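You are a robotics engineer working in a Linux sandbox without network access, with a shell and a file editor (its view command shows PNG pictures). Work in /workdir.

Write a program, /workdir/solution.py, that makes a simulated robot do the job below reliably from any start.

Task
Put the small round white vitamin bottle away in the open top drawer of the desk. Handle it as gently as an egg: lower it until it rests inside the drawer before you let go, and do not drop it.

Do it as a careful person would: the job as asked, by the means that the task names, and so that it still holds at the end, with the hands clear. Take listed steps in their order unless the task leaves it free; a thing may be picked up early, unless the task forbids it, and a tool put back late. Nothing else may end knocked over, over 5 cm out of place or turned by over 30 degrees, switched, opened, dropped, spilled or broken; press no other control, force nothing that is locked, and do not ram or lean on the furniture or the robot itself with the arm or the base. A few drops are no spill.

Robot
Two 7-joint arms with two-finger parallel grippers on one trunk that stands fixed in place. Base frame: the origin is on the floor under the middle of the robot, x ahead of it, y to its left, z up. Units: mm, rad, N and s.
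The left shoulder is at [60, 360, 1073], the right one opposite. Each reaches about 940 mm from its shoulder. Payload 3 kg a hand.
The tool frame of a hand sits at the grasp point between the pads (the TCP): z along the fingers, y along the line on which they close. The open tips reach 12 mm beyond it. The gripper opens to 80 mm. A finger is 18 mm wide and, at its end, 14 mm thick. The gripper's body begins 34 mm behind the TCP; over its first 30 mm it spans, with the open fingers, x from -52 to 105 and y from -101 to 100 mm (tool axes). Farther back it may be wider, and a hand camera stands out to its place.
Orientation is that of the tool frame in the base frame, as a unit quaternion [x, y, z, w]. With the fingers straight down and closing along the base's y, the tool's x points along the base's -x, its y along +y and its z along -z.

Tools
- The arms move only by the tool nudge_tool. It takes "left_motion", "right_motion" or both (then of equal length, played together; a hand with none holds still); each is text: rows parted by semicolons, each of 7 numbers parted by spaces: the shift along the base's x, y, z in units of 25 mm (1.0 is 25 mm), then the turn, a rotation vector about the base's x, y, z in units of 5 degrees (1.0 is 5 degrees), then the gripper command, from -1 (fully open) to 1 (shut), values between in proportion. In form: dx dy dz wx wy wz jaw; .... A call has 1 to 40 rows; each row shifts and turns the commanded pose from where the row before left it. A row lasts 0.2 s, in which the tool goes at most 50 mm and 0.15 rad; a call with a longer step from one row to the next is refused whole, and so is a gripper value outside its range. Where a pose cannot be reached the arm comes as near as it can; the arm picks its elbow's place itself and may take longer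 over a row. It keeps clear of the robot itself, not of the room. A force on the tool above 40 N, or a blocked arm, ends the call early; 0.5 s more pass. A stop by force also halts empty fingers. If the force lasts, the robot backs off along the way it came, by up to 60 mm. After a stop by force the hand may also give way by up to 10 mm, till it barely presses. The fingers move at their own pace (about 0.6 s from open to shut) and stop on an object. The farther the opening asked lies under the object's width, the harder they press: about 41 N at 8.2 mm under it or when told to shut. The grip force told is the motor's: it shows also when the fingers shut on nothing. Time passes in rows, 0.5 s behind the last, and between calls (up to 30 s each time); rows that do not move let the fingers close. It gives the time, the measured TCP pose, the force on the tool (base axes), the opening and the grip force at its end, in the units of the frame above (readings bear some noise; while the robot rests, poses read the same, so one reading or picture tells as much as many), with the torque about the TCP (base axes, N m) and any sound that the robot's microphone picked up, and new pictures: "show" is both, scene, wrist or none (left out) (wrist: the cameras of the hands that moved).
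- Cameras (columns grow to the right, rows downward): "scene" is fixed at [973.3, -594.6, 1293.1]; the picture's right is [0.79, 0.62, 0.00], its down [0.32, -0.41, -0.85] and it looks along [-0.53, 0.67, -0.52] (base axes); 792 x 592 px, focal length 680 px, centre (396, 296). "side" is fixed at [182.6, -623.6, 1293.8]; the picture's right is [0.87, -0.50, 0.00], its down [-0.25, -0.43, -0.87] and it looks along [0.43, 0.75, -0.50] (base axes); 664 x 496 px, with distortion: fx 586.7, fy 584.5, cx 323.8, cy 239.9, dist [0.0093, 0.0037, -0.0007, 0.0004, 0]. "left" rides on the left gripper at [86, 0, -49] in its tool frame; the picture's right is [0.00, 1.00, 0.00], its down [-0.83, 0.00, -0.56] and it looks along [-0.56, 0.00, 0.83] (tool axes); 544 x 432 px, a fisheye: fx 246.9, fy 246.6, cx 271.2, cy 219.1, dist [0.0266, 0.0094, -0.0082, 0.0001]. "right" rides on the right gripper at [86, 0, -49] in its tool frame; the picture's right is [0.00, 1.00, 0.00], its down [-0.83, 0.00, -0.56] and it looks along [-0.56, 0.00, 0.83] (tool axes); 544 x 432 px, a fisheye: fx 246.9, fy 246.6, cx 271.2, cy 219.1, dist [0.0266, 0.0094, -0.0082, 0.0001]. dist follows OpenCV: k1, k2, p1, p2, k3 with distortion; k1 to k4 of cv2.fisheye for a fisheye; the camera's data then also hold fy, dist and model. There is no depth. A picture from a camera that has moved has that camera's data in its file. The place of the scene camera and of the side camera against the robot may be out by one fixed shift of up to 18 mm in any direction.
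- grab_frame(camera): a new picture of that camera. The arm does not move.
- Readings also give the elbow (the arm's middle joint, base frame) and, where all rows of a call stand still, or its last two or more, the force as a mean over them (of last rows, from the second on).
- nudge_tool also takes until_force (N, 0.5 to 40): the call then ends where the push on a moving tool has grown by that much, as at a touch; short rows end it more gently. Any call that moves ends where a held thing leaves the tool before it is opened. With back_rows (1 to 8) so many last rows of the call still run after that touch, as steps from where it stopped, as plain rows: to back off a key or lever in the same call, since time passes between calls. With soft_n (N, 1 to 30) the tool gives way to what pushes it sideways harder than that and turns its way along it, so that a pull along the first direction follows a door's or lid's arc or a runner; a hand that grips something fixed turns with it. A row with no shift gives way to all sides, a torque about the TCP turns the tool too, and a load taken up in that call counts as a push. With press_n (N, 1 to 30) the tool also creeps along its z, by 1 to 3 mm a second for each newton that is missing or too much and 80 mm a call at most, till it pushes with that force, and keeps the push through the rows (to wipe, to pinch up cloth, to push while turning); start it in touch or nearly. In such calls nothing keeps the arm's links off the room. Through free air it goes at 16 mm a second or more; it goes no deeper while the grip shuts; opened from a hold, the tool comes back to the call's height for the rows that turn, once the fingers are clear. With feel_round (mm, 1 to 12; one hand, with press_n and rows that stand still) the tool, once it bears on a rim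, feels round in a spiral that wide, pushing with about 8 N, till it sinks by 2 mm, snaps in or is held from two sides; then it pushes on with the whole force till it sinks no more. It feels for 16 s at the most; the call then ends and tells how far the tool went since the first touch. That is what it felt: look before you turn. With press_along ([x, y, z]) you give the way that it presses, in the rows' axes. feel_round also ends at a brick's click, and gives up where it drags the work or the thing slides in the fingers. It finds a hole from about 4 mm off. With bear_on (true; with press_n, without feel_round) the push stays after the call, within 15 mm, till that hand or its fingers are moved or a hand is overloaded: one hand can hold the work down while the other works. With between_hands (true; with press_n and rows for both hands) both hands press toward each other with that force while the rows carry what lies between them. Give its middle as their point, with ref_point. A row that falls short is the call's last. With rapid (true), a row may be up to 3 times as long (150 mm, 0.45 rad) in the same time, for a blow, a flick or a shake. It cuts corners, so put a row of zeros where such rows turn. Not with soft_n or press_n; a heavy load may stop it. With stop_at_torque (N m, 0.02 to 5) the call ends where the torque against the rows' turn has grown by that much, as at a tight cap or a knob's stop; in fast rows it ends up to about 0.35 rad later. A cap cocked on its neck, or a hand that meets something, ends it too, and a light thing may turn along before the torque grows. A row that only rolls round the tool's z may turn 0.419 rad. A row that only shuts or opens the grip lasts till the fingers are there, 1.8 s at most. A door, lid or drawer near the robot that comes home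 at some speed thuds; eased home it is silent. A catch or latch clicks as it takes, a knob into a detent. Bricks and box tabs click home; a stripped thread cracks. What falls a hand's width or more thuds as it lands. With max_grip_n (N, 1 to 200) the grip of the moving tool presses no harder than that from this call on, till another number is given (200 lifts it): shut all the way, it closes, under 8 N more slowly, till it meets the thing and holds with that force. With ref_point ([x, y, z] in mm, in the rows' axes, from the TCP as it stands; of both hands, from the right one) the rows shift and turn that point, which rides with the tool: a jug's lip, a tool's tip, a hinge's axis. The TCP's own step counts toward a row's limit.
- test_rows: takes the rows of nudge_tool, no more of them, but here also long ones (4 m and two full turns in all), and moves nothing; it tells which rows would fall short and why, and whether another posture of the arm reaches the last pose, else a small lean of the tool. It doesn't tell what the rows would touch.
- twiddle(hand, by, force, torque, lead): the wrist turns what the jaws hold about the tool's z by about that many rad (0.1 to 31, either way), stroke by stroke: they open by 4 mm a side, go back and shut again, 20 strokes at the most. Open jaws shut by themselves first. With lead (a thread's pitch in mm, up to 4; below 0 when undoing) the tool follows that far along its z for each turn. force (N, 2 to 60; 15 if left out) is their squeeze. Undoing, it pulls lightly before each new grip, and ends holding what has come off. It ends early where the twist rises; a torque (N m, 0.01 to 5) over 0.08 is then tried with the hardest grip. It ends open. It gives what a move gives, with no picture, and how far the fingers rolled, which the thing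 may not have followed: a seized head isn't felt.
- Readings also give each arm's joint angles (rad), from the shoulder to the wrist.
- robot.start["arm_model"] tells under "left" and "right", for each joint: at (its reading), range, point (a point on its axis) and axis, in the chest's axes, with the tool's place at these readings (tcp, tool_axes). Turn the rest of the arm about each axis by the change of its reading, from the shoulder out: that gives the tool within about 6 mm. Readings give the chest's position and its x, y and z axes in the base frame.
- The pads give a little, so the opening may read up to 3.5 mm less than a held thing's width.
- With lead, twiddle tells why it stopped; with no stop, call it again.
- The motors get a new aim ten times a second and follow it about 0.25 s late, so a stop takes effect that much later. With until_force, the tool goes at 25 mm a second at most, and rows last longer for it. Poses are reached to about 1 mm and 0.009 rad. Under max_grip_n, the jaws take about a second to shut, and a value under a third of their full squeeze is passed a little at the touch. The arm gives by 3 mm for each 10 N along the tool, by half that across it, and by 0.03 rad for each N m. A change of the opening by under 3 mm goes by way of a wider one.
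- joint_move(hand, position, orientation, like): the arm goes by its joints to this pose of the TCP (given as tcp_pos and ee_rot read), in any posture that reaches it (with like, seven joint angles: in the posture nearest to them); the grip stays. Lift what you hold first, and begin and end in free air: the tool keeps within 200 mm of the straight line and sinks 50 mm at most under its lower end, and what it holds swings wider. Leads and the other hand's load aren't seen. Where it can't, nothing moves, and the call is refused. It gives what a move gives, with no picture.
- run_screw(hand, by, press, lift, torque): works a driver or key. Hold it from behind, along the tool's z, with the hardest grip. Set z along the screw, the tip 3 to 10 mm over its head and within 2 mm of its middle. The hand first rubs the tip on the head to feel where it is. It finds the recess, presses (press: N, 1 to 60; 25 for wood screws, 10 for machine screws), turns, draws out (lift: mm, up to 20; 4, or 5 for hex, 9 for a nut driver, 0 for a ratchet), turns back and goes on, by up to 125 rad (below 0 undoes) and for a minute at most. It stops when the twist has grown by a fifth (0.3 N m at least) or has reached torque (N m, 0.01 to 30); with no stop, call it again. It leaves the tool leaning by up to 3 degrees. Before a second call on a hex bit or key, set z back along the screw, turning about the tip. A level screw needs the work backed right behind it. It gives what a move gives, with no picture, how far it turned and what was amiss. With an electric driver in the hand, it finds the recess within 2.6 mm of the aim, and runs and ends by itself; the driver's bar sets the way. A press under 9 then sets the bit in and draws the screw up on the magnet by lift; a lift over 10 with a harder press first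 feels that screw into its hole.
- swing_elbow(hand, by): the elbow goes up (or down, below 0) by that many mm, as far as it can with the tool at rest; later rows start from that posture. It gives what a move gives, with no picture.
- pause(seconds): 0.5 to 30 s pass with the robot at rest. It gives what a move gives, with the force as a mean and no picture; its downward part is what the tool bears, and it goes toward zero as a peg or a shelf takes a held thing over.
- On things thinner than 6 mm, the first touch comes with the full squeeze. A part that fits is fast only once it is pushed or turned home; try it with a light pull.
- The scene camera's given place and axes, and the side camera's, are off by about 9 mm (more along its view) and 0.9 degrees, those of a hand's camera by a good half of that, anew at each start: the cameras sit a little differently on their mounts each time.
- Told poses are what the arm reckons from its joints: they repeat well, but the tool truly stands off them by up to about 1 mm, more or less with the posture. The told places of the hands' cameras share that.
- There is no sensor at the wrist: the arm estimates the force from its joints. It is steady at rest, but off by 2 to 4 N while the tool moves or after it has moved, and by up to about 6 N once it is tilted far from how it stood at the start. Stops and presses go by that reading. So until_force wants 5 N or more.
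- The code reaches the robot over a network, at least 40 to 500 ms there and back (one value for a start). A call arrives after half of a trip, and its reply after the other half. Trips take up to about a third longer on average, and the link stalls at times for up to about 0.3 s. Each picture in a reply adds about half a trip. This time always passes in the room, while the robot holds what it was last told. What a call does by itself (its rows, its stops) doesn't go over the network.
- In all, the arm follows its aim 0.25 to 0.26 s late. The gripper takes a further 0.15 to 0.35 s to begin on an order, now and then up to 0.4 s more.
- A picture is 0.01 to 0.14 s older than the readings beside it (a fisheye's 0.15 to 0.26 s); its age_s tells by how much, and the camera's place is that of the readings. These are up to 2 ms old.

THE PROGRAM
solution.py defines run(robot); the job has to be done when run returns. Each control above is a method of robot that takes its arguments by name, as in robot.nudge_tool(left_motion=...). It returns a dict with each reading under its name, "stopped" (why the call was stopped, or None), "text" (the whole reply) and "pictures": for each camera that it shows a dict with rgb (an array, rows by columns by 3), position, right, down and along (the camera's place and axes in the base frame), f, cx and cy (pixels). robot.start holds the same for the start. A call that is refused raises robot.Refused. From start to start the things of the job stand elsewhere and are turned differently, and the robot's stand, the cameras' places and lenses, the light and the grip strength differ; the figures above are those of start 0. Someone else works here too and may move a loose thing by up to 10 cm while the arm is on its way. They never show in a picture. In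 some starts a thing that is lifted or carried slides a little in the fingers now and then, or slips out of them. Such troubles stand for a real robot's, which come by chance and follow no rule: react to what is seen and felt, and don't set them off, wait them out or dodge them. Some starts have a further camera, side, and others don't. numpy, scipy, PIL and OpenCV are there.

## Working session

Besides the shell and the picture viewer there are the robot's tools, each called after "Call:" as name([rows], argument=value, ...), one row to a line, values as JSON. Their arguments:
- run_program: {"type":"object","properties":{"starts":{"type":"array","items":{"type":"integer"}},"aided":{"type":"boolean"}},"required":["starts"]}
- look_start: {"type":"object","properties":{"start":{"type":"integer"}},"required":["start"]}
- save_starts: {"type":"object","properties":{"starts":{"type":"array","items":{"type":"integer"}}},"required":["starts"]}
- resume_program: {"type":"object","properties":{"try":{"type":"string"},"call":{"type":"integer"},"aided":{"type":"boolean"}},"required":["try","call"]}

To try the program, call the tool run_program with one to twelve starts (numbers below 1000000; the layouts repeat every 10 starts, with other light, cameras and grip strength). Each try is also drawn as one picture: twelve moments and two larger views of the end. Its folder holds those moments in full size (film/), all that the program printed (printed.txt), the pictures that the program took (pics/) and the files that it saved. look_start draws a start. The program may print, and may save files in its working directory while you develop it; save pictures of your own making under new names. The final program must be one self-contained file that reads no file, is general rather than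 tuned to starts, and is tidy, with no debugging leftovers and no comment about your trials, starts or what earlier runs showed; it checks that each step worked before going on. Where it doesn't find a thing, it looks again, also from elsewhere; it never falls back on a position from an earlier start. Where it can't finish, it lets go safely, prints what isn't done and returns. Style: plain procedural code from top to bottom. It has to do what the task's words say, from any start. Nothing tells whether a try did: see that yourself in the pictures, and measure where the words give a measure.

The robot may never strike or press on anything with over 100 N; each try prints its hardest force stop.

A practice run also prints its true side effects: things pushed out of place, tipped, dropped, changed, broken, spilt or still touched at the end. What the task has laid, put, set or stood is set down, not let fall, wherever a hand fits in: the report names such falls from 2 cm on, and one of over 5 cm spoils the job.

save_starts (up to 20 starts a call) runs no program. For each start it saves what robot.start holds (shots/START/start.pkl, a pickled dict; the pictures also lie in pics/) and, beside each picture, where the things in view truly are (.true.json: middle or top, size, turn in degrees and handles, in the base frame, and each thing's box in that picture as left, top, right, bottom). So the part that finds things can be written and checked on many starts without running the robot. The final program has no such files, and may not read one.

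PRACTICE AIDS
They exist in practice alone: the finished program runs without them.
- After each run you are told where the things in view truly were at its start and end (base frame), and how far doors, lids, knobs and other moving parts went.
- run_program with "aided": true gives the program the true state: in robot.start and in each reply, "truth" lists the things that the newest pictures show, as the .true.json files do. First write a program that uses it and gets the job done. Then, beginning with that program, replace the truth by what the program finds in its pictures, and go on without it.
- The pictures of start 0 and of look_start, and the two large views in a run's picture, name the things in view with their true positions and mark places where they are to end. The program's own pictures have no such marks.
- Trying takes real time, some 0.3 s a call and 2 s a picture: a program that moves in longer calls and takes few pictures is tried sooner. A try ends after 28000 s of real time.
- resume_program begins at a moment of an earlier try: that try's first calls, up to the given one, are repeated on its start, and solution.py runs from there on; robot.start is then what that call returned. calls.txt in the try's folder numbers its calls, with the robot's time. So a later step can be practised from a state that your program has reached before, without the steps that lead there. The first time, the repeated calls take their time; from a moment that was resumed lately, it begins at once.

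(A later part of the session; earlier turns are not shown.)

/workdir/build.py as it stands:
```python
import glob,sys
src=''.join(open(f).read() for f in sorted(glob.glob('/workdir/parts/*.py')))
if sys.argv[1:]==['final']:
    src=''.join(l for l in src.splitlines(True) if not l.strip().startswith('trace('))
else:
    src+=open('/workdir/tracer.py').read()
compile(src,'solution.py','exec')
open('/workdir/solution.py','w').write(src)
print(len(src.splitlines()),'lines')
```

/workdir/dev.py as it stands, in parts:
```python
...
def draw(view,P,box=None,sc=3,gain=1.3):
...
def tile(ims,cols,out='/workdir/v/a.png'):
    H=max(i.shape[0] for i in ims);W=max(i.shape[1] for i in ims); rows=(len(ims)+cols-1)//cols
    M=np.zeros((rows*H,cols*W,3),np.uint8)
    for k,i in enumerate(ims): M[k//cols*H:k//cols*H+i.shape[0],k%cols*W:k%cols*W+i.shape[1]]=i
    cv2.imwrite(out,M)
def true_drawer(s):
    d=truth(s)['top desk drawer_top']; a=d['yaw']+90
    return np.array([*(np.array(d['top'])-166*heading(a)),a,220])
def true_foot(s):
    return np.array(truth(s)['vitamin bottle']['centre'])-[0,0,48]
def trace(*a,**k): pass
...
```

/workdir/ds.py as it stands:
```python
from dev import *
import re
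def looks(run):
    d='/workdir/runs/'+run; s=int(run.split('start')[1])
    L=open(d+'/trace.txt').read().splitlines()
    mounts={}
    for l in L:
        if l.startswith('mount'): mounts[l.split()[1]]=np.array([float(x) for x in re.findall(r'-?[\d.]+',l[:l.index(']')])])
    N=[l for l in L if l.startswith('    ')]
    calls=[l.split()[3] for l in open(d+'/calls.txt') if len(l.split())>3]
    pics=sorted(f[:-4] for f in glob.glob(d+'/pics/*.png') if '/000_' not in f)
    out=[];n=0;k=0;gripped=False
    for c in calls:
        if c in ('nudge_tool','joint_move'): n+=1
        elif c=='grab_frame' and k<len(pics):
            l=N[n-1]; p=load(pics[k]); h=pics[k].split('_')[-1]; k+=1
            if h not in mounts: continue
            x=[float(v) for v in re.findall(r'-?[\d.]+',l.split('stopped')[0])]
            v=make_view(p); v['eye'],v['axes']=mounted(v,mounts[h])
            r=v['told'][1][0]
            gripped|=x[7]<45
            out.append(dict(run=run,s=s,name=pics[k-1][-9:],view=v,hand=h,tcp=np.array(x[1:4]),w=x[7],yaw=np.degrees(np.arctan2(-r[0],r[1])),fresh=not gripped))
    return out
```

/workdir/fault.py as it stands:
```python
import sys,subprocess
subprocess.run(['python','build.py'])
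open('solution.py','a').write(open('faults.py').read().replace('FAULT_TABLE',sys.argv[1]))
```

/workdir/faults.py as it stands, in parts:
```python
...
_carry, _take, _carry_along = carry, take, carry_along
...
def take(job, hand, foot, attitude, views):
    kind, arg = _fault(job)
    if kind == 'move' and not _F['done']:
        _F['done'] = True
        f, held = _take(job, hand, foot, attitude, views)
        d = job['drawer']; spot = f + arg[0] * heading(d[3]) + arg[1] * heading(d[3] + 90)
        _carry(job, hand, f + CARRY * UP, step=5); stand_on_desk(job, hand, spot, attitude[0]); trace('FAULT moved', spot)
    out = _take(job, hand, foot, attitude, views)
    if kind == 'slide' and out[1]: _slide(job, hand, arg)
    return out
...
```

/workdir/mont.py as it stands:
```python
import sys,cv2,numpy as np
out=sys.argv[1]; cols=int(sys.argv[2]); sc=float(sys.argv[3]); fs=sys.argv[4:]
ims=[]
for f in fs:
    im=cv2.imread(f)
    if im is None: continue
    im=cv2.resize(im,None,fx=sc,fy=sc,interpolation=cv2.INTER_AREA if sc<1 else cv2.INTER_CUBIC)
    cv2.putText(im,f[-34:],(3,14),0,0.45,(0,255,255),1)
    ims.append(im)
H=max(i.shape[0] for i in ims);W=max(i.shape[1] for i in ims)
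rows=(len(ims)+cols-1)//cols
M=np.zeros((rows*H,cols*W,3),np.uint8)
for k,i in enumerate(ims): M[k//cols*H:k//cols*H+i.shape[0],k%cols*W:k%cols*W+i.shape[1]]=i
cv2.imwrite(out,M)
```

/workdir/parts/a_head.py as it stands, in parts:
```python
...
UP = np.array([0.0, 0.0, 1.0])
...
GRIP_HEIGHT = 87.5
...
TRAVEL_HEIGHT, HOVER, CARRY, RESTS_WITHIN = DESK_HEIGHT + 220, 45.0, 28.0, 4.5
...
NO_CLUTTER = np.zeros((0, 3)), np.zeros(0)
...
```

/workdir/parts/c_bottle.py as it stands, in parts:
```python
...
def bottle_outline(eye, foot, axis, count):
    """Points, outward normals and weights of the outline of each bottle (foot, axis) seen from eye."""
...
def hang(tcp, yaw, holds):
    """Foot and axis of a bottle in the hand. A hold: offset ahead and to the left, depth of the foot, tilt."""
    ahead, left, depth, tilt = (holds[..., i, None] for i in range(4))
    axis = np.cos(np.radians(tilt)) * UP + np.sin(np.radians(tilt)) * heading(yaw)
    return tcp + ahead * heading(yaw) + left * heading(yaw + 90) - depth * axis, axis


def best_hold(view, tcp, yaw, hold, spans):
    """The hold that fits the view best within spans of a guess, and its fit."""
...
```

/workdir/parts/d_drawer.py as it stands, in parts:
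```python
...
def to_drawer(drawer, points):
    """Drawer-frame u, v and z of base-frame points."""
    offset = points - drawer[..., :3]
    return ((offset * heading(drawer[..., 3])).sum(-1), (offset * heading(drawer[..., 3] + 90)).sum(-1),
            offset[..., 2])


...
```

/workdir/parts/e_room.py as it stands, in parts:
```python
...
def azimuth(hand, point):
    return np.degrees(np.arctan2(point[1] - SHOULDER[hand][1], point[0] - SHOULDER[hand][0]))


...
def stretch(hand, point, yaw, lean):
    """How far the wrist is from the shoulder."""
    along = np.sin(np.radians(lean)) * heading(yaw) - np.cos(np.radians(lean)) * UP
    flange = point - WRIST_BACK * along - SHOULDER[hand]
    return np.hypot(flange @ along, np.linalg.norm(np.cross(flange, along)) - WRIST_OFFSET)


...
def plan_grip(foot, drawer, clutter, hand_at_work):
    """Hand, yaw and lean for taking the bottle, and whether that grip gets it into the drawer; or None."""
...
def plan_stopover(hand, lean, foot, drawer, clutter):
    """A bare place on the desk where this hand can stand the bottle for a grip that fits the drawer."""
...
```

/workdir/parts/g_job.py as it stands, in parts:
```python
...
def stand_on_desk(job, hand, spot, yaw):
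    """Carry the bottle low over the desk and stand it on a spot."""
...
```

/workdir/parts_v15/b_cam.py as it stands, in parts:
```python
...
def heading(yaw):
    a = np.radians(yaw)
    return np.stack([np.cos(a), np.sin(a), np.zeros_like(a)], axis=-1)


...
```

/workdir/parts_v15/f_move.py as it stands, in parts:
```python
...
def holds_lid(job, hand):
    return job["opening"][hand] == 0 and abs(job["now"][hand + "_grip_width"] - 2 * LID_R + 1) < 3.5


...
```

Call:
run_program(starts=[600085,777776,134,138], aided=true)

```text
start 600085: the program ran to its end; ended at 114 s after 58 calls; force stops 0; side effects: none; picture: runs/019_start600085/film.png
truly, at the start (base frame, mm): vitamin bottle middle [646.0, 95.0, 788.0], turned -14.0 degrees; top desk drawer top [711.0, -117.0, 567.0], turned -45.0 degrees; lid middle [646.0, 95.0, 830.0], turned -14.0 degrees; drinking straw middle [594.0, 508.0, 844.0], turned -47.0 degrees; ballpoint pen middle [599.0, 410.0, 746.0], turned 14.0 degrees; spare keycap middle [649.0, 403.0, 745.0], turned -10.0 degrees; plastic cup middle [611.0, 503.0, 820.0], turned -45.0 degrees; felt marker middle [584.0, 435.0, 746.0], turned -66.0 degrees; marker cap middle [633.0, 457.0, 747.0], turned -66.0 degrees; short pen middle [539.0, 476.0, 743.0], turned 73.0 degrees; earbud case lid middle [508.0, 499.0, 751.0], turned to -0.0 degrees (shut 0.0, open 105.0)
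truly, at the end (base frame, mm): vitamin bottle middle [660.0, -176.0, 615.0], turned -151.0 degrees; top desk drawer top [711.0, -117.0, 567.0], turned -45.0 degrees; lid middle [660.0, -176.0, 657.0], turned -151.0 degrees; drinking straw middle [594.0, 508.0, 844.0], turned -47.0 degrees; top desk drawer middle [691.0, -137.0, 609.0], slid to 280.0 (shut 0.0, open 290.0); plastic cup middle [611.0, 503.0, 820.0], turned -45.0 degrees; earbud case lid middle [508.0, 499.0, 751.0], turned to -0.0 degrees (shut 0.0, open 105.0); empty earbud case middle [508.0, 499.0, 744.0], turned -15.0 degrees; short pen middle [539.0, 476.0, 743.0], turned 73.0 degrees; eraser middle [687.0, -150.0, 573.0], turned -46.0 degrees; usb stick middle [630.0, -198.0, 571.0], turned -50.0 degrees; felt marker middle [584.0, 435.0, 746.0], turned -66.0 degrees; highlighter middle [736.0, -92.0, 576.0], turned -42.0 degrees; memory stick middle [557.0, 550.0, 745.0], turned 155.0 degrees; ballpoint pen middle [599.0, 410.0, 746.0], turned 14.0 degrees; taped cardboard box middle [419.0, 733.0, 817.0], turned -45.0 degrees
truly, parts that move: earbud case lid turns from 0 (shut) to 105 (open) degrees: -0 at the start, -0 to -0 on the way, -0 at the end; top desk drawer slides from 0 (shut) to 290 (open) mm: 280 at the start, 280 to 280 on the way, 280 at the end; low d synth key slides from 0 (shut) to 6 (open) mm: -0 at the start, -0 to -0 on the way, -0 at the end; low c synth key slides from 0 (shut) to 6 (open) mm: -0 at the start, -0 to -0 on the way, -0 at the end; low e synth key slides from 0 (shut) to 6 (open) mm: -0 at the start, -0 to -0 on the way, -0 at the end; low f synth key slides from 0 (shut) to 6 (open) mm: -0 at the start, -0 to -0 on the way, -0 at the end; low c sharp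 synth key slides from 0 (shut) to 6 (open) mm: -0 at the start, -0 to -0 on the way, -0 at the end; low g synth key slides from 0 (shut) to 6 (open) mm: -0 at the start, -0 to -0 on the way, -0 at the end
The bottle stands in the drawer.

start 777776: the program ran to its end; ended at 132 s after 57 calls; force stops 0; side effects: none; picture: runs/019_start777776/film.png
truly, at the start (base frame, mm): vitamin bottle middle [706.0, 155.0, 788.0], turned -84.0 degrees; top desk drawer top [747.0, -82.0, 567.0], turned -45.0 degrees; lid middle [706.0, 155.0, 830.0], turned -84.0 degrees; drinking straw middle [630.0, 543.0, 844.0], turned -47.0 degrees; ballpoint pen middle [635.0, 446.0, 746.0], turned 14.0 degrees; plastic cup middle [647.0, 538.0, 820.0], turned -45.0 degrees; felt marker middle [619.0, 470.0, 746.0], turned -66.0 degrees; spare keycap middle [684.0, 438.0, 745.0], turned -10.0 degrees; marker cap middle [669.0, 492.0, 747.0], turned -66.0 degrees; short pen middle [575.0, 511.0, 743.0], turned 73.0 degrees; earbud case lid middle [544.0, 534.0, 751.0], turned to -0.0 degrees (shut 0.0, open 105.0); empty earbud case middle [544.0, 534.0, 744.0], turned -15.0 degrees
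truly, at the end (base frame, mm): vitamin bottle middle [696.0, -144.0, 615.0], turned -70.0 degrees; top desk drawer top [747.0, -82.0, 567.0], turned -45.0 degrees; lid middle [696.0, -144.0, 657.0], turned -70.0 degrees; top desk drawer middle [726.0, -102.0, 609.0], slid to 280.0 (shut 0.0, open 290.0); drinking straw middle [630.0, 543.0, 844.0], turned -47.0 degrees; plastic cup middle [647.0, 538.0, 820.0], turned -45.0 degrees; earbud case lid middle [544.0, 534.0, 751.0], turned to -0.0 degrees (shut 0.0, open 105.0); eraser middle [723.0, -114.0, 573.0], turned -46.0 degrees; usb stick middle [665.0, -163.0, 571.0], turned -50.0 degrees; empty earbud case middle [544.0, 534.0, 744.0], turned -15.0 degrees; highlighter middle [771.0, -57.0, 576.0], turned -42.0 degrees; short pen middle [575.0, 511.0, 743.0], turned 73.0 degrees; felt marker middle [619.0, 470.0, 746.0], turned -66.0 degrees; ballpoint pen middle [635.0, 446.0, 746.0], turned 14.0 degrees; memory stick middle [592.0, 585.0, 745.0], turned 155.0 degrees; usb stick middle [829.0, -8.0, 571.0], turned -38.0 degrees
truly, parts that move: earbud case lid turns from 0 (shut) to 105 (open) degrees: -0 at the start, -0 to -0 on the way, -0 at the end; top desk drawer slides from 0 (shut) to 290 (open) mm: 280 at the start, 280 to 280 on the way, 280 at the end; low d synth key slides from 0 (shut) to 6 (open) mm: -0 at the start, -0 to -0 on the way, -0 at the end; low c synth key slides from 0 (shut) to 6 (open) mm: -0 at the start, -0 to -0 on the way, -0 at the end; low e synth key slides from 0 (shut) to 6 (open) mm: -0 at the start, -0 to -0 on the way, -0 at the end; low f synth key slides from 0 (shut) to 6 (open) mm: -0 at the start, -0 to -0 on the way, -0 at the end; low g synth key slides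 from 0 (shut) to 6 (open) mm: -0 at the start, -0 to -0 on the way, -0 at the end; low a synth key slides from 0 (shut) to 6 (open) mm: -0 at the start, -0 to -0 on the way, -0 at the end
The bottle stands in the drawer.

start 134: the program ran to its end; ended at 130 s after 63 calls; force stops 0; side effects: none; picture: runs/019_start134/film.png
truly, at the start (base frame, mm): vitamin bottle middle [554.0, 317.0, 788.0], turned 155.0 degrees; top desk drawer top [711.0, -46.0, 567.0], turned -45.0 degrees; lid middle [554.0, 317.0, 830.0], turned 155.0 degrees; drinking straw middle [594.0, 578.0, 844.0], turned -47.0 degrees; plastic cup middle [611.0, 574.0, 820.0], turned -45.0 degrees; ballpoint pen middle [599.0, 481.0, 746.0], turned 14.0 degrees; spare keycap middle [649.0, 474.0, 745.0], turned -10.0 degrees; felt marker middle [584.0, 505.0, 746.0], turned -66.0 degrees; marker cap middle [633.0, 527.0, 747.0], turned -66.0 degrees; short pen middle [539.0, 547.0, 743.0], turned 73.0 degrees; earbud case lid middle [508.0, 569.0, 751.0], turned to -0.0 degrees (shut 0.0, open 105.0); laptop cable plug middle [856.0, 617.0, 918.0], turned -28.0 degrees
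truly, at the end (base frame, mm): vitamin bottle middle [655.0, -102.0, 615.0], turned -6.0 degrees; top desk drawer top [711.0, -46.0, 567.0], turned -45.0 degrees; lid middle [655.0, -102.0, 657.0], turned -6.0 degrees; top desk drawer middle [691.0, -67.0, 609.0], slid to 280.0 (shut 0.0, open 290.0); eraser middle [687.0, -79.0, 573.0], turned -46.0 degrees; usb stick middle [630.0, -128.0, 571.0], turned -50.0 degrees; highlighter middle [736.0, -22.0, 576.0], turned -42.0 degrees; usb stick middle [793.0, 27.0, 571.0], turned -38.0 degrees
truly, parts that move: earbud case lid turns from 0 (shut) to 105 (open) degrees: -0 at the start, -0 to -0 on the way, -0 at the end; top desk drawer slides from 0 (shut) to 290 (open) mm: 280 at the start, 280 to 280 on the way, 280 at the end; low c synth key slides from 0 (shut) to 6 (open) mm: -0 at the start, -0 to -0 on the way, -0 at the end; low d synth key slides from 0 (shut) to 6 (open) mm: -0 at the start, -0 to -0 on the way, -0 at the end; low a synth key slides from 0 (shut) to 6 (open) mm: -0 at the start, -0 to -0 on the way, -0 at the end; low g synth key slides from 0 (shut) to 6 (open) mm: -0 at the start, -0 to -0 on the way, -0 at the end; middle d synth key slides from 0 (shut) to 6 (open) mm: -0 at the start, -0 to -0 on the way, -0 at the end; low b synth key slides from 0 (shut) to 6 (open) mm: -0 at the start, -0 to -0 on the way, -0 at the end
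The bottle stands in the drawer.

start 138: the program ran to its end; ended at 196 s after 95 calls; force stops 0; side effects: none; picture: runs/019_start138/film.png
truly, at the start (base frame, mm): vitamin bottle middle [571.0, 342.0, 788.0], turned 105.0 degrees; top desk drawer top [782.0, -46.0, 567.0], turned -45.0 degrees; lid middle [571.0, 342.0, 830.0], turned 105.0 degrees; drinking straw middle [665.0, 579.0, 844.0], turned -47.0 degrees; ballpoint pen middle [670.0, 481.0, 746.0], turned 14.0 degrees; felt marker middle [654.0, 505.0, 746.0], turned -66.0 degrees; spare keycap middle [720.0, 474.0, 745.0], turned -10.0 degrees; plastic cup middle [682.0, 574.0, 820.0], turned -45.0 degrees; short pen middle [610.0, 547.0, 743.0], turned 73.0 degrees; marker cap middle [704.0, 527.0, 747.0], turned -66.0 degrees; earbud case lid middle [579.0, 569.0, 751.0], turned to -0.0 degrees (shut 0.0, open 105.0); empty earbud case middle [579.0, 569.0, 744.0], turned -15.0 degrees
truly, at the end (base frame, mm): vitamin bottle middle [728.0, -103.0, 615.0], turned 74.0 degrees; top desk drawer top [782.0, -46.0, 567.0], turned -45.0 degrees; lid middle [728.0, -103.0, 657.0], turned 74.0 degrees; top desk drawer middle [762.0, -67.0, 609.0], slid to 280.0 (shut 0.0, open 290.0); eraser middle [758.0, -79.0, 573.0], turned -46.0 degrees; usb stick middle [701.0, -128.0, 571.0], turned -50.0 degrees; drinking straw middle [665.0, 579.0, 844.0], turned -47.0 degrees; highlighter middle [807.0, -22.0, 576.0], turned -42.0 degrees; earbud case lid middle [579.0, 569.0, 751.0], turned to -0.0 degrees (shut 0.0, open 105.0); empty earbud case middle [579.0, 569.0, 744.0], turned -15.0 degrees; plastic cup middle [682.0, 574.0, 820.0], turned -45.0 degrees; short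 pen middle [610.0, 547.0, 743.0], turned 73.0 degrees; felt marker middle [654.0, 505.0, 746.0], turned -66.0 degrees; ballpoint pen middle [670.0, 481.0, 746.0], turned 14.0 degrees
truly, parts that move: earbud case lid turns from 0 (shut) to 105 (open) degrees: -0 at the start, -0 to -0 on the way, -0 at the end; top desk drawer slides from 0 (shut) to 290 (open) mm: 280 at the start, 280 to 280 on the way, 280 at the end; low c synth key slides from 0 (shut) to 6 (open) mm: -0 at the start, -0 to -0 on the way, -0 at the end; low d synth key slides from 0 (shut) to 6 (open) mm: -0 at the start, -0 to -0 on the way, -0 at the end; low e synth key slides from 0 (shut) to 6 (open) mm: -0 at the start, -0 to -0 on the way, -0 at the end; low a synth key slides from 0 (shut) to 6 (open) mm: -0 at the start, -0 to -0 on the way, -0 at the end; low g synth key slides from 0 (shut) to 6 (open) mm: -0 at the start, -0 to -0 on the way, -0 at the end; middle d synth key slides from 0 (shut) to 6 (open) mm: -0 at the start, -0 to -0 on the way, -0 at the end
The bottle stands in the drawer.
```

```bash
cd /workdir && python rep.py 019 | cut -c1-820
```

```text
019_start134 lv741.5 P:l,-4,0,T btw0.9 grip T0.1 pads [0.96 0.17 0.12] FAULT moved [551.39 413.14 740.  ] P:l,26,0,T btw0.99 grip room24.9 u87.5 v0 T0.0 pads [0.8  0.16 0.13] fin0.98 | j3 1.1 j7 -1.7
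019_start138 lv740.56 P:l,-1,0,F btw0.87 grip T0.2 pads [0.92 0.31 0.29] FAULT moved [563.94 438.13 740.  ] P:l,8,0,F btw0.95 grip T0.1 pads [0.96 0.21 0.16] again lv739.06 P:r,-132,-15,T btw0.94 grip room25.4 u88.0 v-2 T0.0 pads [0.9  0.21 0.1 ] fin0.95 | j3 1.1 j7 -3.4
019_start600085 lv738.88 P:r,-12,0,T btw0.9 grip T15.8! T16.1! T15.8! FAULT moved [642.79 189.65 740.  ] btw0.92 grip room25.2 u88.0 v-6 T0.3 pads [0.66 0.21 0.19] fin0.87 | j3 0.8 j7 -3.1
019_start777776 lv738.12 P:r,198,-15,T btw0.89 grip T15.0! T16.0! T16.4! FAULT moved [703.35 249.84 740.  ] btw0.9 grip room25.4 u87.0 v-8 T-0.4 pads [0.96 0.2  0.11] fin0.93 | j3 0.4 j7 -3.4
```

```bash
cd /workdir && cat > t21.py <<'E'
from dev import *
from collections import Counter
for s in range(10):
    D=true_drawer(s); F=true_foot(s); C=Counter(); bad=[]
    for r in (50,100):
        for a in range(0,360,30):
            f=F+r*heading(a)
            if to_drawer(D,f)[0]<D[4]+25: continue
            p=plan_grip(f,D,NO_CLUTTER,None)
            if p is None: bad.append((r,a,'reach')); continue
            if not p[3]:
                st=plan_stopover(p[0],p[2],f,D,NO_CLUTTER)
                if st is None: bad.append((r,a,'stop')); continue
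                q=plan_grip(st,D,NO_CLUTTER,p[0])
                if not q or not q[3]: bad.append((r,a,'second'))
            C[(p[0][0],p[2],p[3])]+=1
    print(s,np.array(to_drawer(D,F)[:2]),dict(C),bad)
E
python t21.py
python - <<'E'
s=open('/workdir/faults.py').read()
s=s.replace("""        f, held = _take(job, hand, foot, attitude, views)
        d = job['drawer']; spot = f + arg[0] * heading(d[3]) + arg[1] * heading(d[3] + 90)
        _carry(job, hand, f + CARRY * UP, step=5); stand_on_desk(job, hand, spot, attitude[0]); trace('FAULT moved', spot)
""","""        d = job['drawer']; spot = foot + arg[0] * heading(d[3]) + arg[1] * heading(d[3] + 90)
        lean = next((l for l in range(0, 50, 5) if all(stretch(hand, p + GRIP_HEIGHT * UP, azimuth(hand, p), l) < 700 for p in (foot, spot))), 45)
        f, held = _take(job, hand, foot, (azimuth(hand, foot), lean), views)
        _carry(job, hand, f + CARRY * UP, step=5); stand_on_desk(job, hand, spot, azimuth(hand, spot)); trace('FAULT moved', spot, lean)
        assert not holds_lid(job, hand)
""")
open('/workdir/faults.py','w').write(s)
E
python fault.py "('move',(80,50))"
```

```text
0 [284.09 246.78] {('r', -5, True): 2, ('r', -10, True): 2, ('r', 0, True): 10, ('r', -15, True): 2, ('l', 0, False): 2} []
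1 [457. 271.] {('l', 40, False): 2, ('l', 25, False): 1, ('l', -15, True): 3, ('l', -10, True): 3, ('l', 20, False): 1, ('l', 30, False): 1, ('l', 35, False): 1, ('l', 0, True): 4, ('r', -15, True): 1, ('r', 35, False): 1} [(50, 0, 'reach'), (50, 330, 'reach'), (100, 0, 'reach'), (100, 30, 'reach'), (100, 300, 'reach'), (100, 330, 'reach')]
2 [333.58 239.71] {('l', 0, False): 8, ('r', -15, True): 4, ('r', 0, True): 8, ('r', -5, True): 2} []
3 [471. 288.] {('l', 35, False): 2, ('l', 25, False): 1, ('l', -15, True): 2, ('l', -10, True): 1, ('l', 0, True): 7, ('l', -5, True): 2, ('l', 20, False): 2, ('l', 30, False): 1, ('r', 0, True): 1, ('r', -15, True): 1, ('r', 35, False): 1} [(100, 0, 'reach'), (100, 30, 'reach'), (100, 330, 'reach')]
4 [312.37 368.4 ] {('l', 0, True): 20} []
5 [269.94 195.87] {('r', 0, True): 8, ('r', -5, True): 2, ('r', -15, True): 1, ('l', 0, False): 2, ('r', -10, True): 1} []
6 [304.59 196.58] {('l', 0, False): 11, ('r', -15, True): 3, ('r', -10, True): 2, ('r', -5, True): 2, ('r', 0, True): 2} []
7 [322.98 347.9 ] {('l', 0, True): 15, ('r', 0, True): 7} []
8 [291.87 424.26] {('l', 0, False): 16, ('r', -15, True): 2} []
9 [481.37 172.53] {('l', 20, False): 3, ('l', -15, True): 4, ('l', -10, True): 4, ('l', -5, True): 10, ('l', 35, False): 2} [(100, 0, 'reach')]
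895 lines
```

Call:
run_program(starts=[600085,777776,133,139,141], aided=true)

```text
start 600085: the program ran to its end; ended at 132 s after 64 calls; force stops 0; side effects: none; picture: runs/020_start600085/film.png
truly, at the start (base frame, mm): vitamin bottle middle [646.0, 95.0, 788.0], turned -14.0 degrees; top desk drawer top [711.0, -117.0, 567.0], turned -45.0 degrees; lid middle [646.0, 95.0, 830.0], turned -14.0 degrees; drinking straw middle [594.0, 508.0, 844.0], turned -47.0 degrees; ballpoint pen middle [599.0, 410.0, 746.0], turned 14.0 degrees; spare keycap middle [649.0, 403.0, 745.0], turned -10.0 degrees; plastic cup middle [611.0, 503.0, 820.0], turned -45.0 degrees; felt marker middle [584.0, 435.0, 746.0], turned -66.0 degrees; marker cap middle [633.0, 457.0, 747.0], turned -66.0 degrees; short pen middle [539.0, 476.0, 743.0], turned 73.0 degrees; earbud case lid middle [508.0, 499.0, 751.0], turned to -0.0 degrees (shut 0.0, open 105.0)
truly, at the end (base frame, mm): vitamin bottle middle [657.0, -175.0, 615.0], turned -32.0 degrees; top desk drawer top [711.0, -117.0, 567.0], turned -45.0 degrees; lid middle [657.0, -175.0, 657.0], turned -32.0 degrees; drinking straw middle [594.0, 508.0, 844.0], turned -47.0 degrees; top desk drawer middle [691.0, -137.0, 609.0], slid to 280.0 (shut 0.0, open 290.0); plastic cup middle [611.0, 503.0, 820.0], turned -45.0 degrees; earbud case lid middle [508.0, 499.0, 751.0], turned to -0.0 degrees (shut 0.0, open 105.0); empty earbud case middle [508.0, 499.0, 744.0], turned -15.0 degrees; short pen middle [539.0, 476.0, 743.0], turned 73.0 degrees; eraser middle [687.0, -150.0, 573.0], turned -46.0 degrees; usb stick middle [630.0, -198.0, 571.0], turned -50.0 degrees; felt marker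 middle [584.0, 435.0, 746.0], turned -66.0 degrees; highlighter middle [736.0, -92.0, 576.0], turned -42.0 degrees; memory stick middle [557.0, 550.0, 745.0], turned 155.0 degrees; ballpoint pen middle [599.0, 410.0, 746.0], turned 14.0 degrees; taped cardboard box middle [419.0, 733.0, 817.0], turned -45.0 degrees
truly, parts that move: earbud case lid turns from 0 (shut) to 105 (open) degrees: -0 at the start, -0 to -0 on the way, -0 at the end; top desk drawer slides from 0 (shut) to 290 (open) mm: 280 at the start, 280 to 280 on the way, 280 at the end; low d synth key slides from 0 (shut) to 6 (open) mm: -0 at the start, -0 to -0 on the way, -0 at the end; low c synth key slides from 0 (shut) to 6 (open) mm: -0 at the start, -0 to -0 on the way, -0 at the end; low e synth key slides from 0 (shut) to 6 (open) mm: -0 at the start, -0 to -0 on the way, -0 at the end; low f synth key slides from 0 (shut) to 6 (open) mm: -0 at the start, -0 to -0 on the way, -0 at the end; low c sharp synth key slides from 0 (shut) to 6 (open) mm: -0 at the start, -0 to -0 on the way, -0 at the end; low g synth key slides from 0 (shut) to 6 (open) mm: -0 at the start, -0 to -0 on the way, -0 at the end
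The bottle stands in the drawer.

start 777776: the program ran to its end; ended at 228 s after 98 calls; force stops 0; side effects: none; picture: runs/020_start777776/film.png
truly, at the start (base frame, mm): vitamin bottle middle [706.0, 155.0, 788.0], turned -84.0 degrees; top desk drawer top [747.0, -82.0, 567.0], turned -45.0 degrees; lid middle [706.0, 155.0, 830.0], turned -84.0 degrees; drinking straw middle [630.0, 543.0, 844.0], turned -47.0 degrees; ballpoint pen middle [635.0, 446.0, 746.0], turned 14.0 degrees; plastic cup middle [647.0, 538.0, 820.0], turned -45.0 degrees; felt marker middle [619.0, 470.0, 746.0], turned -66.0 degrees; spare keycap middle [684.0, 438.0, 745.0], turned -10.0 degrees; marker cap middle [669.0, 492.0, 747.0], turned -66.0 degrees; short pen middle [575.0, 511.0, 743.0], turned 73.0 degrees; earbud case lid middle [544.0, 534.0, 751.0], turned to -0.0 degrees (shut 0.0, open 105.0); empty earbud case middle [544.0, 534.0, 744.0], turned -15.0 degrees
truly, at the end (base frame, mm): vitamin bottle middle [696.0, -145.0, 615.0], turned 92.0 degrees; top desk drawer top [747.0, -82.0, 567.0], turned -45.0 degrees; lid middle [696.0, -145.0, 657.0], turned 92.0 degrees; top desk drawer middle [726.0, -102.0, 609.0], slid to 280.0 (shut 0.0, open 290.0); drinking straw middle [630.0, 543.0, 844.0], turned -47.0 degrees; plastic cup middle [647.0, 538.0, 820.0], turned -45.0 degrees; earbud case lid middle [544.0, 534.0, 751.0], turned to -0.0 degrees (shut 0.0, open 105.0); eraser middle [723.0, -114.0, 573.0], turned -46.0 degrees; usb stick middle [665.0, -163.0, 571.0], turned -50.0 degrees; empty earbud case middle [544.0, 534.0, 744.0], turned -15.0 degrees; highlighter middle [771.0, -57.0, 576.0], turned -42.0 degrees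; short pen middle [575.0, 511.0, 743.0], turned 73.0 degrees; felt marker middle [619.0, 470.0, 746.0], turned -66.0 degrees; ballpoint pen middle [635.0, 446.0, 746.0], turned 14.0 degrees; memory stick middle [592.0, 585.0, 745.0], turned 155.0 degrees; usb stick middle [829.0, -8.0, 571.0], turned -38.0 degrees
truly, parts that move: earbud case lid turns from 0 (shut) to 105 (open) degrees: -0 at the start, -0 to -0 on the way, -0 at the end; top desk drawer slides from 0 (shut) to 290 (open) mm: 280 at the start, 280 to 280 on the way, 280 at the end; low d synth key slides from 0 (shut) to 6 (open) mm: -0 at the start, -0 to -0 on the way, -0 at the end; low c synth key slides from 0 (shut) to 6 (open) mm: -0 at the start, -0 to -0 on the way, -0 at the end; low e synth key slides from 0 (shut) to 6 (open) mm: -0 at the start, -0 to -0 on the way, -0 at the end; low f synth key slides from 0 (shut) to 6 (open) mm: -0 at the start, -0 to -0 on the way, -0 at the end; low g synth key slides from 0 (shut) to 6 (open) mm: -0 at the start, -0 to -0 on the way, -0 at the end; low a synth key slides from 0 (shut) to 6 (open) mm: -0 at the start, -0 to -0 on the way, -0 at the end
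The bottle stands in the drawer.

start 133: the program ran to its end; ended at 180 s after 84 calls; force stops 0; side effects: none; picture: runs/020_start133/film.png
truly, at the start (base frame, mm): vitamin bottle middle [825.0, 52.0, 788.0], turned 6.0 degrees; top desk drawer top [520.0, -236.0, 567.0], turned -90.0 degrees; lid middle [825.0, 52.0, 830.0], turned 6.0 degrees; drinking straw middle [879.0, 288.0, 844.0], turned -92.0 degrees; ballpoint pen middle [814.0, 216.0, 746.0], turned -31.0 degrees; felt marker middle [820.0, 244.0, 746.0], turned -111.0 degrees; plastic cup middle [888.0, 273.0, 820.0], turned -90.0 degrees; spare keycap middle [844.0, 175.0, 745.0], turned -55.0 degrees
truly, at the end (base frame, mm): vitamin bottle middle [442.0, -248.0, 615.0], turned -161.0 degrees; top desk drawer top [520.0, -236.0, 567.0], turned -90.0 degrees; lid middle [442.0, -248.0, 657.0], turned -161.0 degrees; top desk drawer middle [491.0, -236.0, 609.0], slid to 280.0 (shut 0.0, open 290.0); eraser middle [480.0, -242.0, 573.0], turned -91.0 degrees; usb stick middle [405.0, -236.0, 571.0], turned -95.0 degrees; highlighter middle [555.0, -236.0, 576.0], turned -87.0 degrees; usb stick middle [630.0, -242.0, 571.0], turned -83.0 degrees
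truly, parts that move: top desk drawer slides from 0 (shut) to 290 (open) mm: 280 at the start, 280 to 280 on the way, 280 at the end; earbud case lid turns from 0 (shut) to 105 (open) degrees: -0 at the start, -0 to -0 on the way, -0 at the end; low c synth key slides from 0 (shut) to 6 (open) mm: -0 at the start, -0 to -0 on the way, -0 at the end; low d synth key slides from 0 (shut) to 6 (open) mm: -0 at the start, -0 to -0 on the way, -0 at the end; low c sharp synth key slides from 0 (shut) to 6 (open) mm: -0 at the start, -0 to -0 on the way, -0 at the end; laptop control key slides from 0 (shut) to 1 (open) mm: -0 at the start, -0 to -0 on the way, -0 at the end; laptop function key slides from 0 (shut) to 1 (open) mm: -0 at the start, -0 to -0 on the way, -0 at the end; low e synth key slides from 0 (shut) to 6 (open) mm: -0 at the start, -0 to -0 on the way, -0 at the end
The bottle stands in the drawer.

start 139: the program crashed; ended at 69 s after 36 calls; force stops 0; side effects: vitamins/cap is still touched; laptop is still touched; picture: runs/020_start139/film.png
truly, at the start (base frame, mm): vitamin bottle middle [849.0, 334.0, 788.0], turned 53.0 degrees; top desk drawer top [747.0, -11.0, 567.0], turned -45.0 degrees; taped cardboard box middle [455.0, 839.0, 817.0], turned -45.0 degrees; drinking straw middle [630.0, 614.0, 844.0], turned -47.0 degrees; earbud case lid middle [544.0, 605.0, 751.0], turned to -0.0 degrees (shut 0.0, open 105.0); empty earbud case middle [544.0, 605.0, 744.0], turned -15.0 degrees; drawstring lens pouch middle [601.0, 771.0, 814.0], turned -45.0 degrees; plastic cup middle [647.0, 609.0, 820.0], turned -45.0 degrees; memory stick middle [592.0, 655.0, 745.0], turned 155.0 degrees; short pen middle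 [575.0, 582.0, 743.0], turned 73.0 degrees; felt marker middle [619.0, 540.0, 746.0], turned -66.0 degrees; folded pharmacy bag middle [663.0, 866.0, 835.0], turned -20.0 degrees
truly, at the end (base frame, mm): vitamin bottle middle [870.0, 426.0, 810.0], turned 59.0 degrees; top desk drawer top [747.0, -11.0, 567.0], turned -45.0 degrees; lid middle [870.0, 426.0, 853.0], turned 59.0 degrees; low c synth key middle [956.0, 430.0, 777.0], slid to -0.0 (shut 0.0, open 6.0); low d synth key middle [968.0, 413.0, 777.0], slid to -0.0 (shut 0.0, open 6.0); low c sharp synth key middle [982.0, 443.0, 781.0], slid to -0.0 (shut 0.0, open 6.0); low e synth key middle [987.0, 403.0, 777.0], slid to -0.0 (shut 0.0, open 6.0); low d sharp synth key middle [997.0, 430.0, 781.0], slid to -0.0 (shut 0.0, open 6.0); low f synth key middle [1000.0, 391.0, 777.0], slid to -0.0 (shut 0.0, open 6.0); low g synth key middle [1013.0, 374.0, 777.0], slid to -0.0 (shut 0.0, open 6.0); low f sharp synth key middle [1026.0, 404.0, 781.0], slid to -0.0 (shut 0.0, open 6.0); synth pitch wheel middle [1008.0, 500.0, 778.0], turned to -0.0 degrees (shut -35.0, open 35.0); synth modulation wheel middle [1025.0, 486.0, 778.0], turned to 0.0 degrees (shut 0.0, open 70.0); low a synth key middle [1028.0, 361.0, 777.0], slid to -0.0 (shut 0.0, open 6.0); low g sharp synth key middle [1041.0, 391.0, 781.0], slid to -0.0 (shut 0.0, open 6.0); synth glide knob middle [1050.0, 460.0, 797.0], turned to 20.0 degrees (shut 0.0, open 270.0)
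truly, parts that move: earbud case lid turns from 0 (shut) to 105 (open) degrees: -0 at the start, -0 to -0 on the way, -0 at the end; top desk drawer slides from 0 (shut) to 290 (open) mm: 280 at the start, 280 to 280 on the way, 280 at the end; low c synth key slides from 0 (shut) to 6 (open) mm: -0 at the start, -0 to -0 on the way, -0 at the end; low d synth key slides from 0 (shut) to 6 (open) mm: -0 at the start, -0 to -0 on the way, -0 at the end; low e synth key slides from 0 (shut) to 6 (open) mm: -0 at the start, -0 to -0 on the way, -0 at the end; low c sharp synth key slides from 0 (shut) to 6 (open) mm: -0 at the start, -0 to -0 on the way, -0 at the end; low f synth key slides from 0 (shut) to 6 (open) mm: -0 at the start, -0 to -0 on the way, -0 at the end; low d sharp synth key slides from 0 (shut) to 6 (open) mm: -0 at the start, -0 to -0 on the way, -0 at the end
Traceback (most recent call last):
  File "solution.py", line 869, in run
    amiss = put_away(job)
  File "solution.py", line 830, in put_away
    foot, held = take(job, hand, foot, (yaw, lean), views)
                 ~~~~^^^^^^^^^^^^^^^^^^^^^^^^^^^^^^^^^^^^^
  File "solution.py", line 916, in take
    assert not holds_lid(job, hand)
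           ^^^^^^^^^^^^^^^^^^^^^^^^
AssertionError

start 141: the program crashed; ended at 50 s after 33 calls; force stops 0; side effects: vitamins/cap is still touched; picture: runs/020_start141/film.png
truly, at the start (base frame, mm): vitamin bottle middle [861.0, 85.0, 788.0], turned -58.0 degrees; top desk drawer top [570.0, -186.0, 567.0], turned -90.0 degrees; lid middle [861.0, 85.0, 830.0], turned -58.0 degrees
truly, at the end (base frame, mm): vitamin bottle middle [929.0, 137.0, 804.0], turned -54.0 degrees; top desk drawer top [570.0, -186.0, 567.0], turned -90.0 degrees; lid middle [929.0, 137.0, 847.0], turned -54.0 degrees; spare keycap middle [894.0, 226.0, 745.0], turned -55.0 degrees; marker cap middle [921.0, 275.0, 747.0], turned -111.0 degrees; ballpoint pen middle [864.0, 266.0, 746.0], turned -31.0 degrees; plastic cup middle [938.0, 323.0, 820.0], turned -90.0 degrees; low c synth key middle [1030.0, -22.0, 777.0], slid to -0.0 (shut 0.0, open 6.0); felt marker middle [870.0, 294.0, 746.0], turned -111.0 degrees; drinking straw middle [929.0, 339.0, 844.0], turned -92.0 degrees; low d synth key middle [1027.0, -43.0, 777.0], slid to -0.0 (shut 0.0, open 6.0); low c sharp synth key middle [1058.0, -31.0, 781.0], slid to -0.0 (shut 0.0, open 6.0); laptop cable middle [1127.0, 229.0, 784.0]; low e synth key middle [1033.0, -63.0, 777.0], slid to -0.0 (shut 0.0, open 6.0); low d sharp synth key middle [1059.0, -50.0, 781.0], slid to -0.0 (shut 0.0, open 6.0); mobile phone middle [1050.0, 318.0, 744.0], turned -87.0 degrees
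truly, parts that move: top desk drawer slides from 0 (shut) to 290 (open) mm: 280 at the start, 280 to 280 on the way, 280 at the end; low c synth key slides from 0 (shut) to 6 (open) mm: -0 at the start, -0 to -0 on the way, -0 at the end; low d synth key slides from 0 (shut) to 6 (open) mm: -0 at the start, -0 to -0 on the way, -0 at the end; low e synth key slides from 0 (shut) to 6 (open) mm: -0 at the start, -0 to -0 on the way, -0 at the end; low c sharp synth key slides from 0 (shut) to 6 (open) mm: -0 at the start, -0 to -0 on the way, -0 at the end; earbud case lid turns from 0 (shut) to 105 (open) degrees: -0 at the start, -0 to -0 on the way, -0 at the end; low f synth key slides from 0 (shut) to 6 (open) mm: -0 at the start, -0 to -0 on the way, -0 at the end; low d sharp synth key slides from 0 (shut) to 6 (open) mm: -0 at the start, -0 to -0 on the way, -0 at the end
Traceback (most recent call last):
  File "solution.py", line 869, in run
    amiss = put_away(job)
  File "solution.py", line 830, in put_away
    foot, held = take(job, hand, foot, (yaw, lean), views)
                 ~~~~^^^^^^^^^^^^^^^^^^^^^^^^^^^^^^^^^^^^^
  File "solution.py", line 916, in take
    assert not holds_lid(job, hand)
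           ^^^^^^^^^^^^^^^^^^^^^^^^
AssertionError
```

```bash
cd /workdir && python rep.py 020 | cut -c1-820
```

```text
020_start133 lv741.31 P:l,-201,-15,T btw0.77 grip T0.0 pads [0.8 0.2 0.3] FAULT moved [905.06 101.44 740.  ] 40 P:l,-7,40,F btw0.68 grip T0.0 pads [0.79 0.22 0.19] again P:l,-22,0,T btw0.99 grip room24.9 u87.5 v-9 T0.6 pads [0.59 0.16 0.45] fin0.84 | j3 0.6 j7 -3.1
020_start139 lv741.5 P:l,-101,-10,T btw0.81 grip T21.8 T19.2 T22.2 FAULT moved [870.52 426.52 740.  ] 10 | j3 0.7 j7 -0.8
020_start141 lv742.25 P:l,-18,20,F btw0.53 grip T16.0! T16.0! T15.9! FAULT moved [941.7  133.95 740.  ] 45 | j3 0.6 j7 -0.8
020_start600085 lv740.19 P:r,-12,0,T btw0.9 grip T0.1 pads [0.95 0.35 0.25] FAULT moved [667.78 186.11 740.  ] 10 P:r,-128,-15,T btw0.95 grip room24.9 u85.5 v-3 T0.3 pads [0.95 0.18 0.18] fin0.95 | j3 0.7 j7 -3.3
020_start777776 lv739.25 P:r,198,-15,T btw0.52 grip T0.1 pads [0.67 0.16 0.2 ] FAULT moved [728.1  246.27 740.  ] 45 lv741.12 P:l,-20,0,F btw0.78 grip T0.0 pads [0.84 0.13 0.08] again P:r,44,0,T btw0.97 grip room25.5 u87.0 v-9 T0.1 pads [0.82 0.22 0.16] fin0.92 | j3 0.9 j7 -3.2
```

```bash
cd /workdir && tail -22 runs/020_start133/trace.txt | cut -c1-200; cat > t22.py <<'E'
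from dev import *
import re
o=[]
for d in sorted(glob.glob('runs/01[0-6]_*')):
    s=int(d.split('start')[1])
    try: L=[l for l in open(d+'/trace.txt').read().split('again')[0].splitlines() if l.startswith('located')]
    except: continue
    if L: o.append(round(max(np.linalg.norm(np.array([float(x) for x in re.findall(r'-?[\d.]+',l)[1:3]])-true_foot(s)[:2]) for l in L)))
print(o)
E
python t22.py; python mont.py v/a.png 2 1 runs/020_start139/film/$(ls runs/020_start139/film | tail -1) runs/020_start139/pics/000_side.png 2>&1 | tail -1; ls runs/020_start139/film runs/020_start139/pics
```

```text
  off [-0.55 -0.11 -0.1 ] 0.11
TRUE [ 409. -238.  754.] rel [ 1.8   2.02 88.89  0.  ] 1
in hand [ 0.    0.    0.   -0.33] 0.59 [ 1.72 88.  ]
drawer [ 353.97 -236.74  567.     -0.08  220.  ] 0.98915786
spot [ 441.46 -245.87  567.  ] 24.891861 (87.50000000000003, -8.999999999999982, array(0.))
    l 157.0 [442.6, -246.0, 794.7] F [0.17, -0.17, 0.89] w 39.3 10.5 q 0.6,1.0,0.5,1.4,-0.5,0.9,-1.9  
  off [-0.58 -0.13 -0.3 ] 0.11
    l 163.1 [442.6, -246.0, 672.5] F [-0.46, 0.89, 0.54] w 39.3 10.5 q 0.7,1.2,0.4,1.3,-0.6,0.8,-1.9  
  off [-0.58 -0.13  1.5 ] 0.2
    l 169.3 [443.0, -246.1, 655.6] F [-1.2, 1.5, 1.2] w 39.3 10.7 q 0.7,1.3,0.4,1.2,-0.6,0.8,-1.9 stopped in row 28 (left hand): the force on the tool changed by as much as was asked; the commanded po
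touch True 0.6
    l 171.0 [443.1, -246.2, 655.6] F [-1.06, 1.42, 1.2] w 54.2 0.2 q 0.7,1.3,0.4,1.2,-0.6,0.8,-1.9  
TRUE [ 442. -248.  615.] rel [ 1.1  1.8 88.6  0. ] 0
pads [0.59 0.16 0.45]
    l 174.3 [442.9, -245.8, 700.3] F [-0.65, 1.04, 1.71] w 54.2 0.1 q 0.7,1.2,0.4,1.3,-0.6,0.8,-1.8  
  off [-0.2  0.4 -0.3] 0.36
    l 176.8 [442.3, -246.1, 830.4] F [-0.25, -0.13, 1.89] w 54.2 0.1 q 0.6,0.9,0.5,1.5,-0.5,0.9,-1.9  
  off [-0.6 -0.3  0.4] 0.23
TRUE [ 442. -248.  615.] rel [  0.3   1.9 263.4   0. ] 0
final [ 442.04 -248.53  567.  ] 0.84 88.08 -11.66
    l 179.5 [442.5, -245.7, 959.4] F [-0.21, 0.59, 0.78] w 54.2 0.3 q 0.6,0.7,0.6,1.4,-0.4,1.1,-1.9  
  off [ 0.2  0.4 -0.6] 0.5
[2, 1, 1, 3, 2, 1, 2, 2, 2, 1, 2, 1, 1, 1, 1, 1, 2, 1, 2, 4, 1, 2, 2, 2, 1, 1, 1, 3, 1, 1, 2, 1, 1, 1, 1, 1, 1, 1, 1, 1, 1, 1, 1]
runs/020_start139/film:
00_0s.png
01_5s.png
02_11s.png
03_22s.png
04_28s.png
05_33s.png
06_39s.png
07_47s.png
08_53s.png
09_63s.png
10_69s.png
11_69s.png

runs/020_start139/pics:
000_left.json
000_left.png
000_right.json
000_right.png
000_scene.json
000_scene.png
000_side.json
000_side.png
007_left.json
007_left.png
011_left.json
011_left.png
015_left.json
015_left.png
019_left.json
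019_left.png
024_left.json
024_left.png
027_left.json
027_left.png
031_left.json
031_left.png
035_left.json
035_left.png
038_left.json
038_left.png
040_left.json
040_left.png
043_left.json
043_left.png
045_left.json
045_left.png
047_left.json
047_left.png
```

View /workdir/runs/020_start139/film.png

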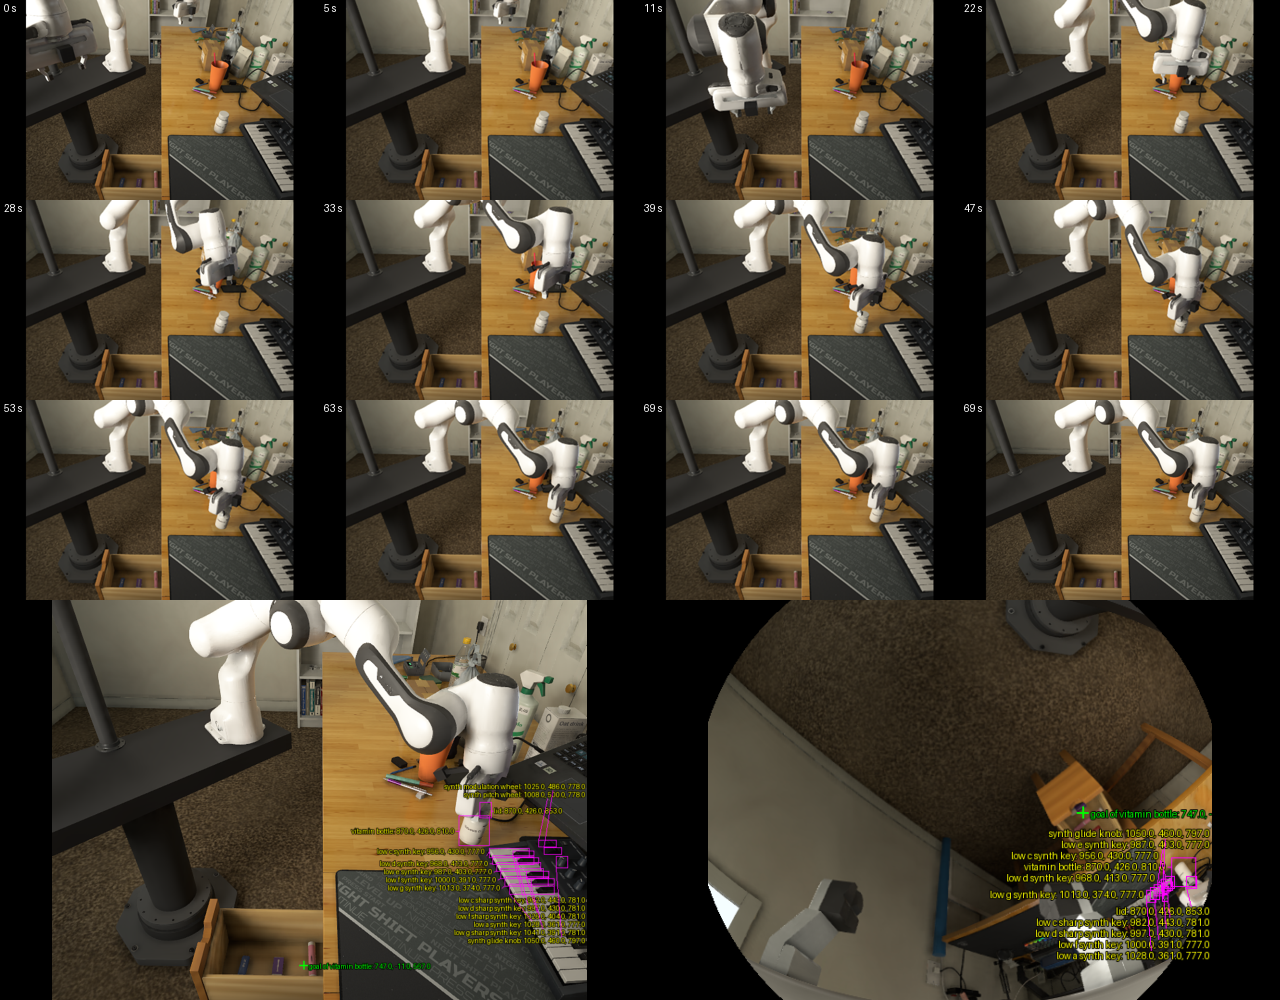

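```bash
cd /workdir && cat > t23.py <<'E'
from ds import *
ims=[]
def show(l,hold,spans,tag):
    h,sc=best_hold(l['view'],l['tcp'],l['yaw'],np.array(hold,float),spans)
    f,a=hang(l['tcp'],l['yaw'],h[None]); P,N,W=bottle_outline(l['view']['eye'],f,a,18)
    print(l['run'],l['name'],tag,l['w'],h,round(sc,2))
    ims.append(draw(l['view'],P[0][W[0]>0],gain=1.1))
Ls=looks('020_start133')
for l in Ls[-6:-1]:
    if l['tcp'][2]<835: show(l,[0,0,87.5,0],(3,4,3,3),'')
for run in ('020_start141','020_start777776','015_start115','015_start15239'):
    l=[l for l in looks(run) if l['w']>70 and l['tcp'][2]<835][0]
    show(l,[0,0,87.5,0],(9,9,0,0),'btw'); show(l,[0,0,87.5,0],(4,4,5,0),'btw+z'); ims.pop()
tile(ims,4)
E
python t23.py; grep -n "^hold\|^between" runs/020_start133/trace.txt
```

```text
020_start133 /085_left  80.0 [-3.33  0.   86.5  -3.  ] 0.99
020_start133 /088_left  39.3 [ 0.33 -1.33 86.83  0.  ] 0.98
020_start133 /095_left  39.3 [ 1.33  1.33 86.5   1.67] 0.93
020_start133 /102_left  54.2 [-3.67  2.33 85.17 -2.67] 0.77
020_start141 /024_left btw 80.0 [ 0.   1.  87.5  0. ] 0.53
020_start141 /024_left btw+z 80.0 [-0.67  1.   86.5   0.  ] 0.66
020_start777776 025_right btw 80.0 [ 3.33  1.67 87.5   0.  ] 0.52
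020_start777776 025_right btw+z 80.0 [-1.    0.33 85.5   0.  ] 0.65
015_start115 021_right btw 80.1 [-0.33  0.33 87.5   0.  ] 0.53
015_start115 021_right btw+z 80.1 [-1.33  0.   83.83  0.  ] 0.79
015_start15239 /022_left btw 80.1 [-1.33  0.   87.5   0.  ] 0.57
015_start15239 /022_left btw+z 80.1 [-0.33  0.   89.5   0.  ] 0.69
38:between [ 2.   0.  87.5  0. ] 0.77
42:hold [ 0.64 86.8 ] [ 1.33 -1.   86.47  0.  ] 0.84
89:between [ 0.33  0.33 87.5   0.  ] 0.68
93:hold [-0.43 87.1 ] [ 0.   -1.   86.1   0.33] 0.78
130:between [ 1.   0.  87.5  0. ] 0.99
134:hold [ 0.37 88.  ] [ 1.   -1.   87.67  0.  ] 0.98
```

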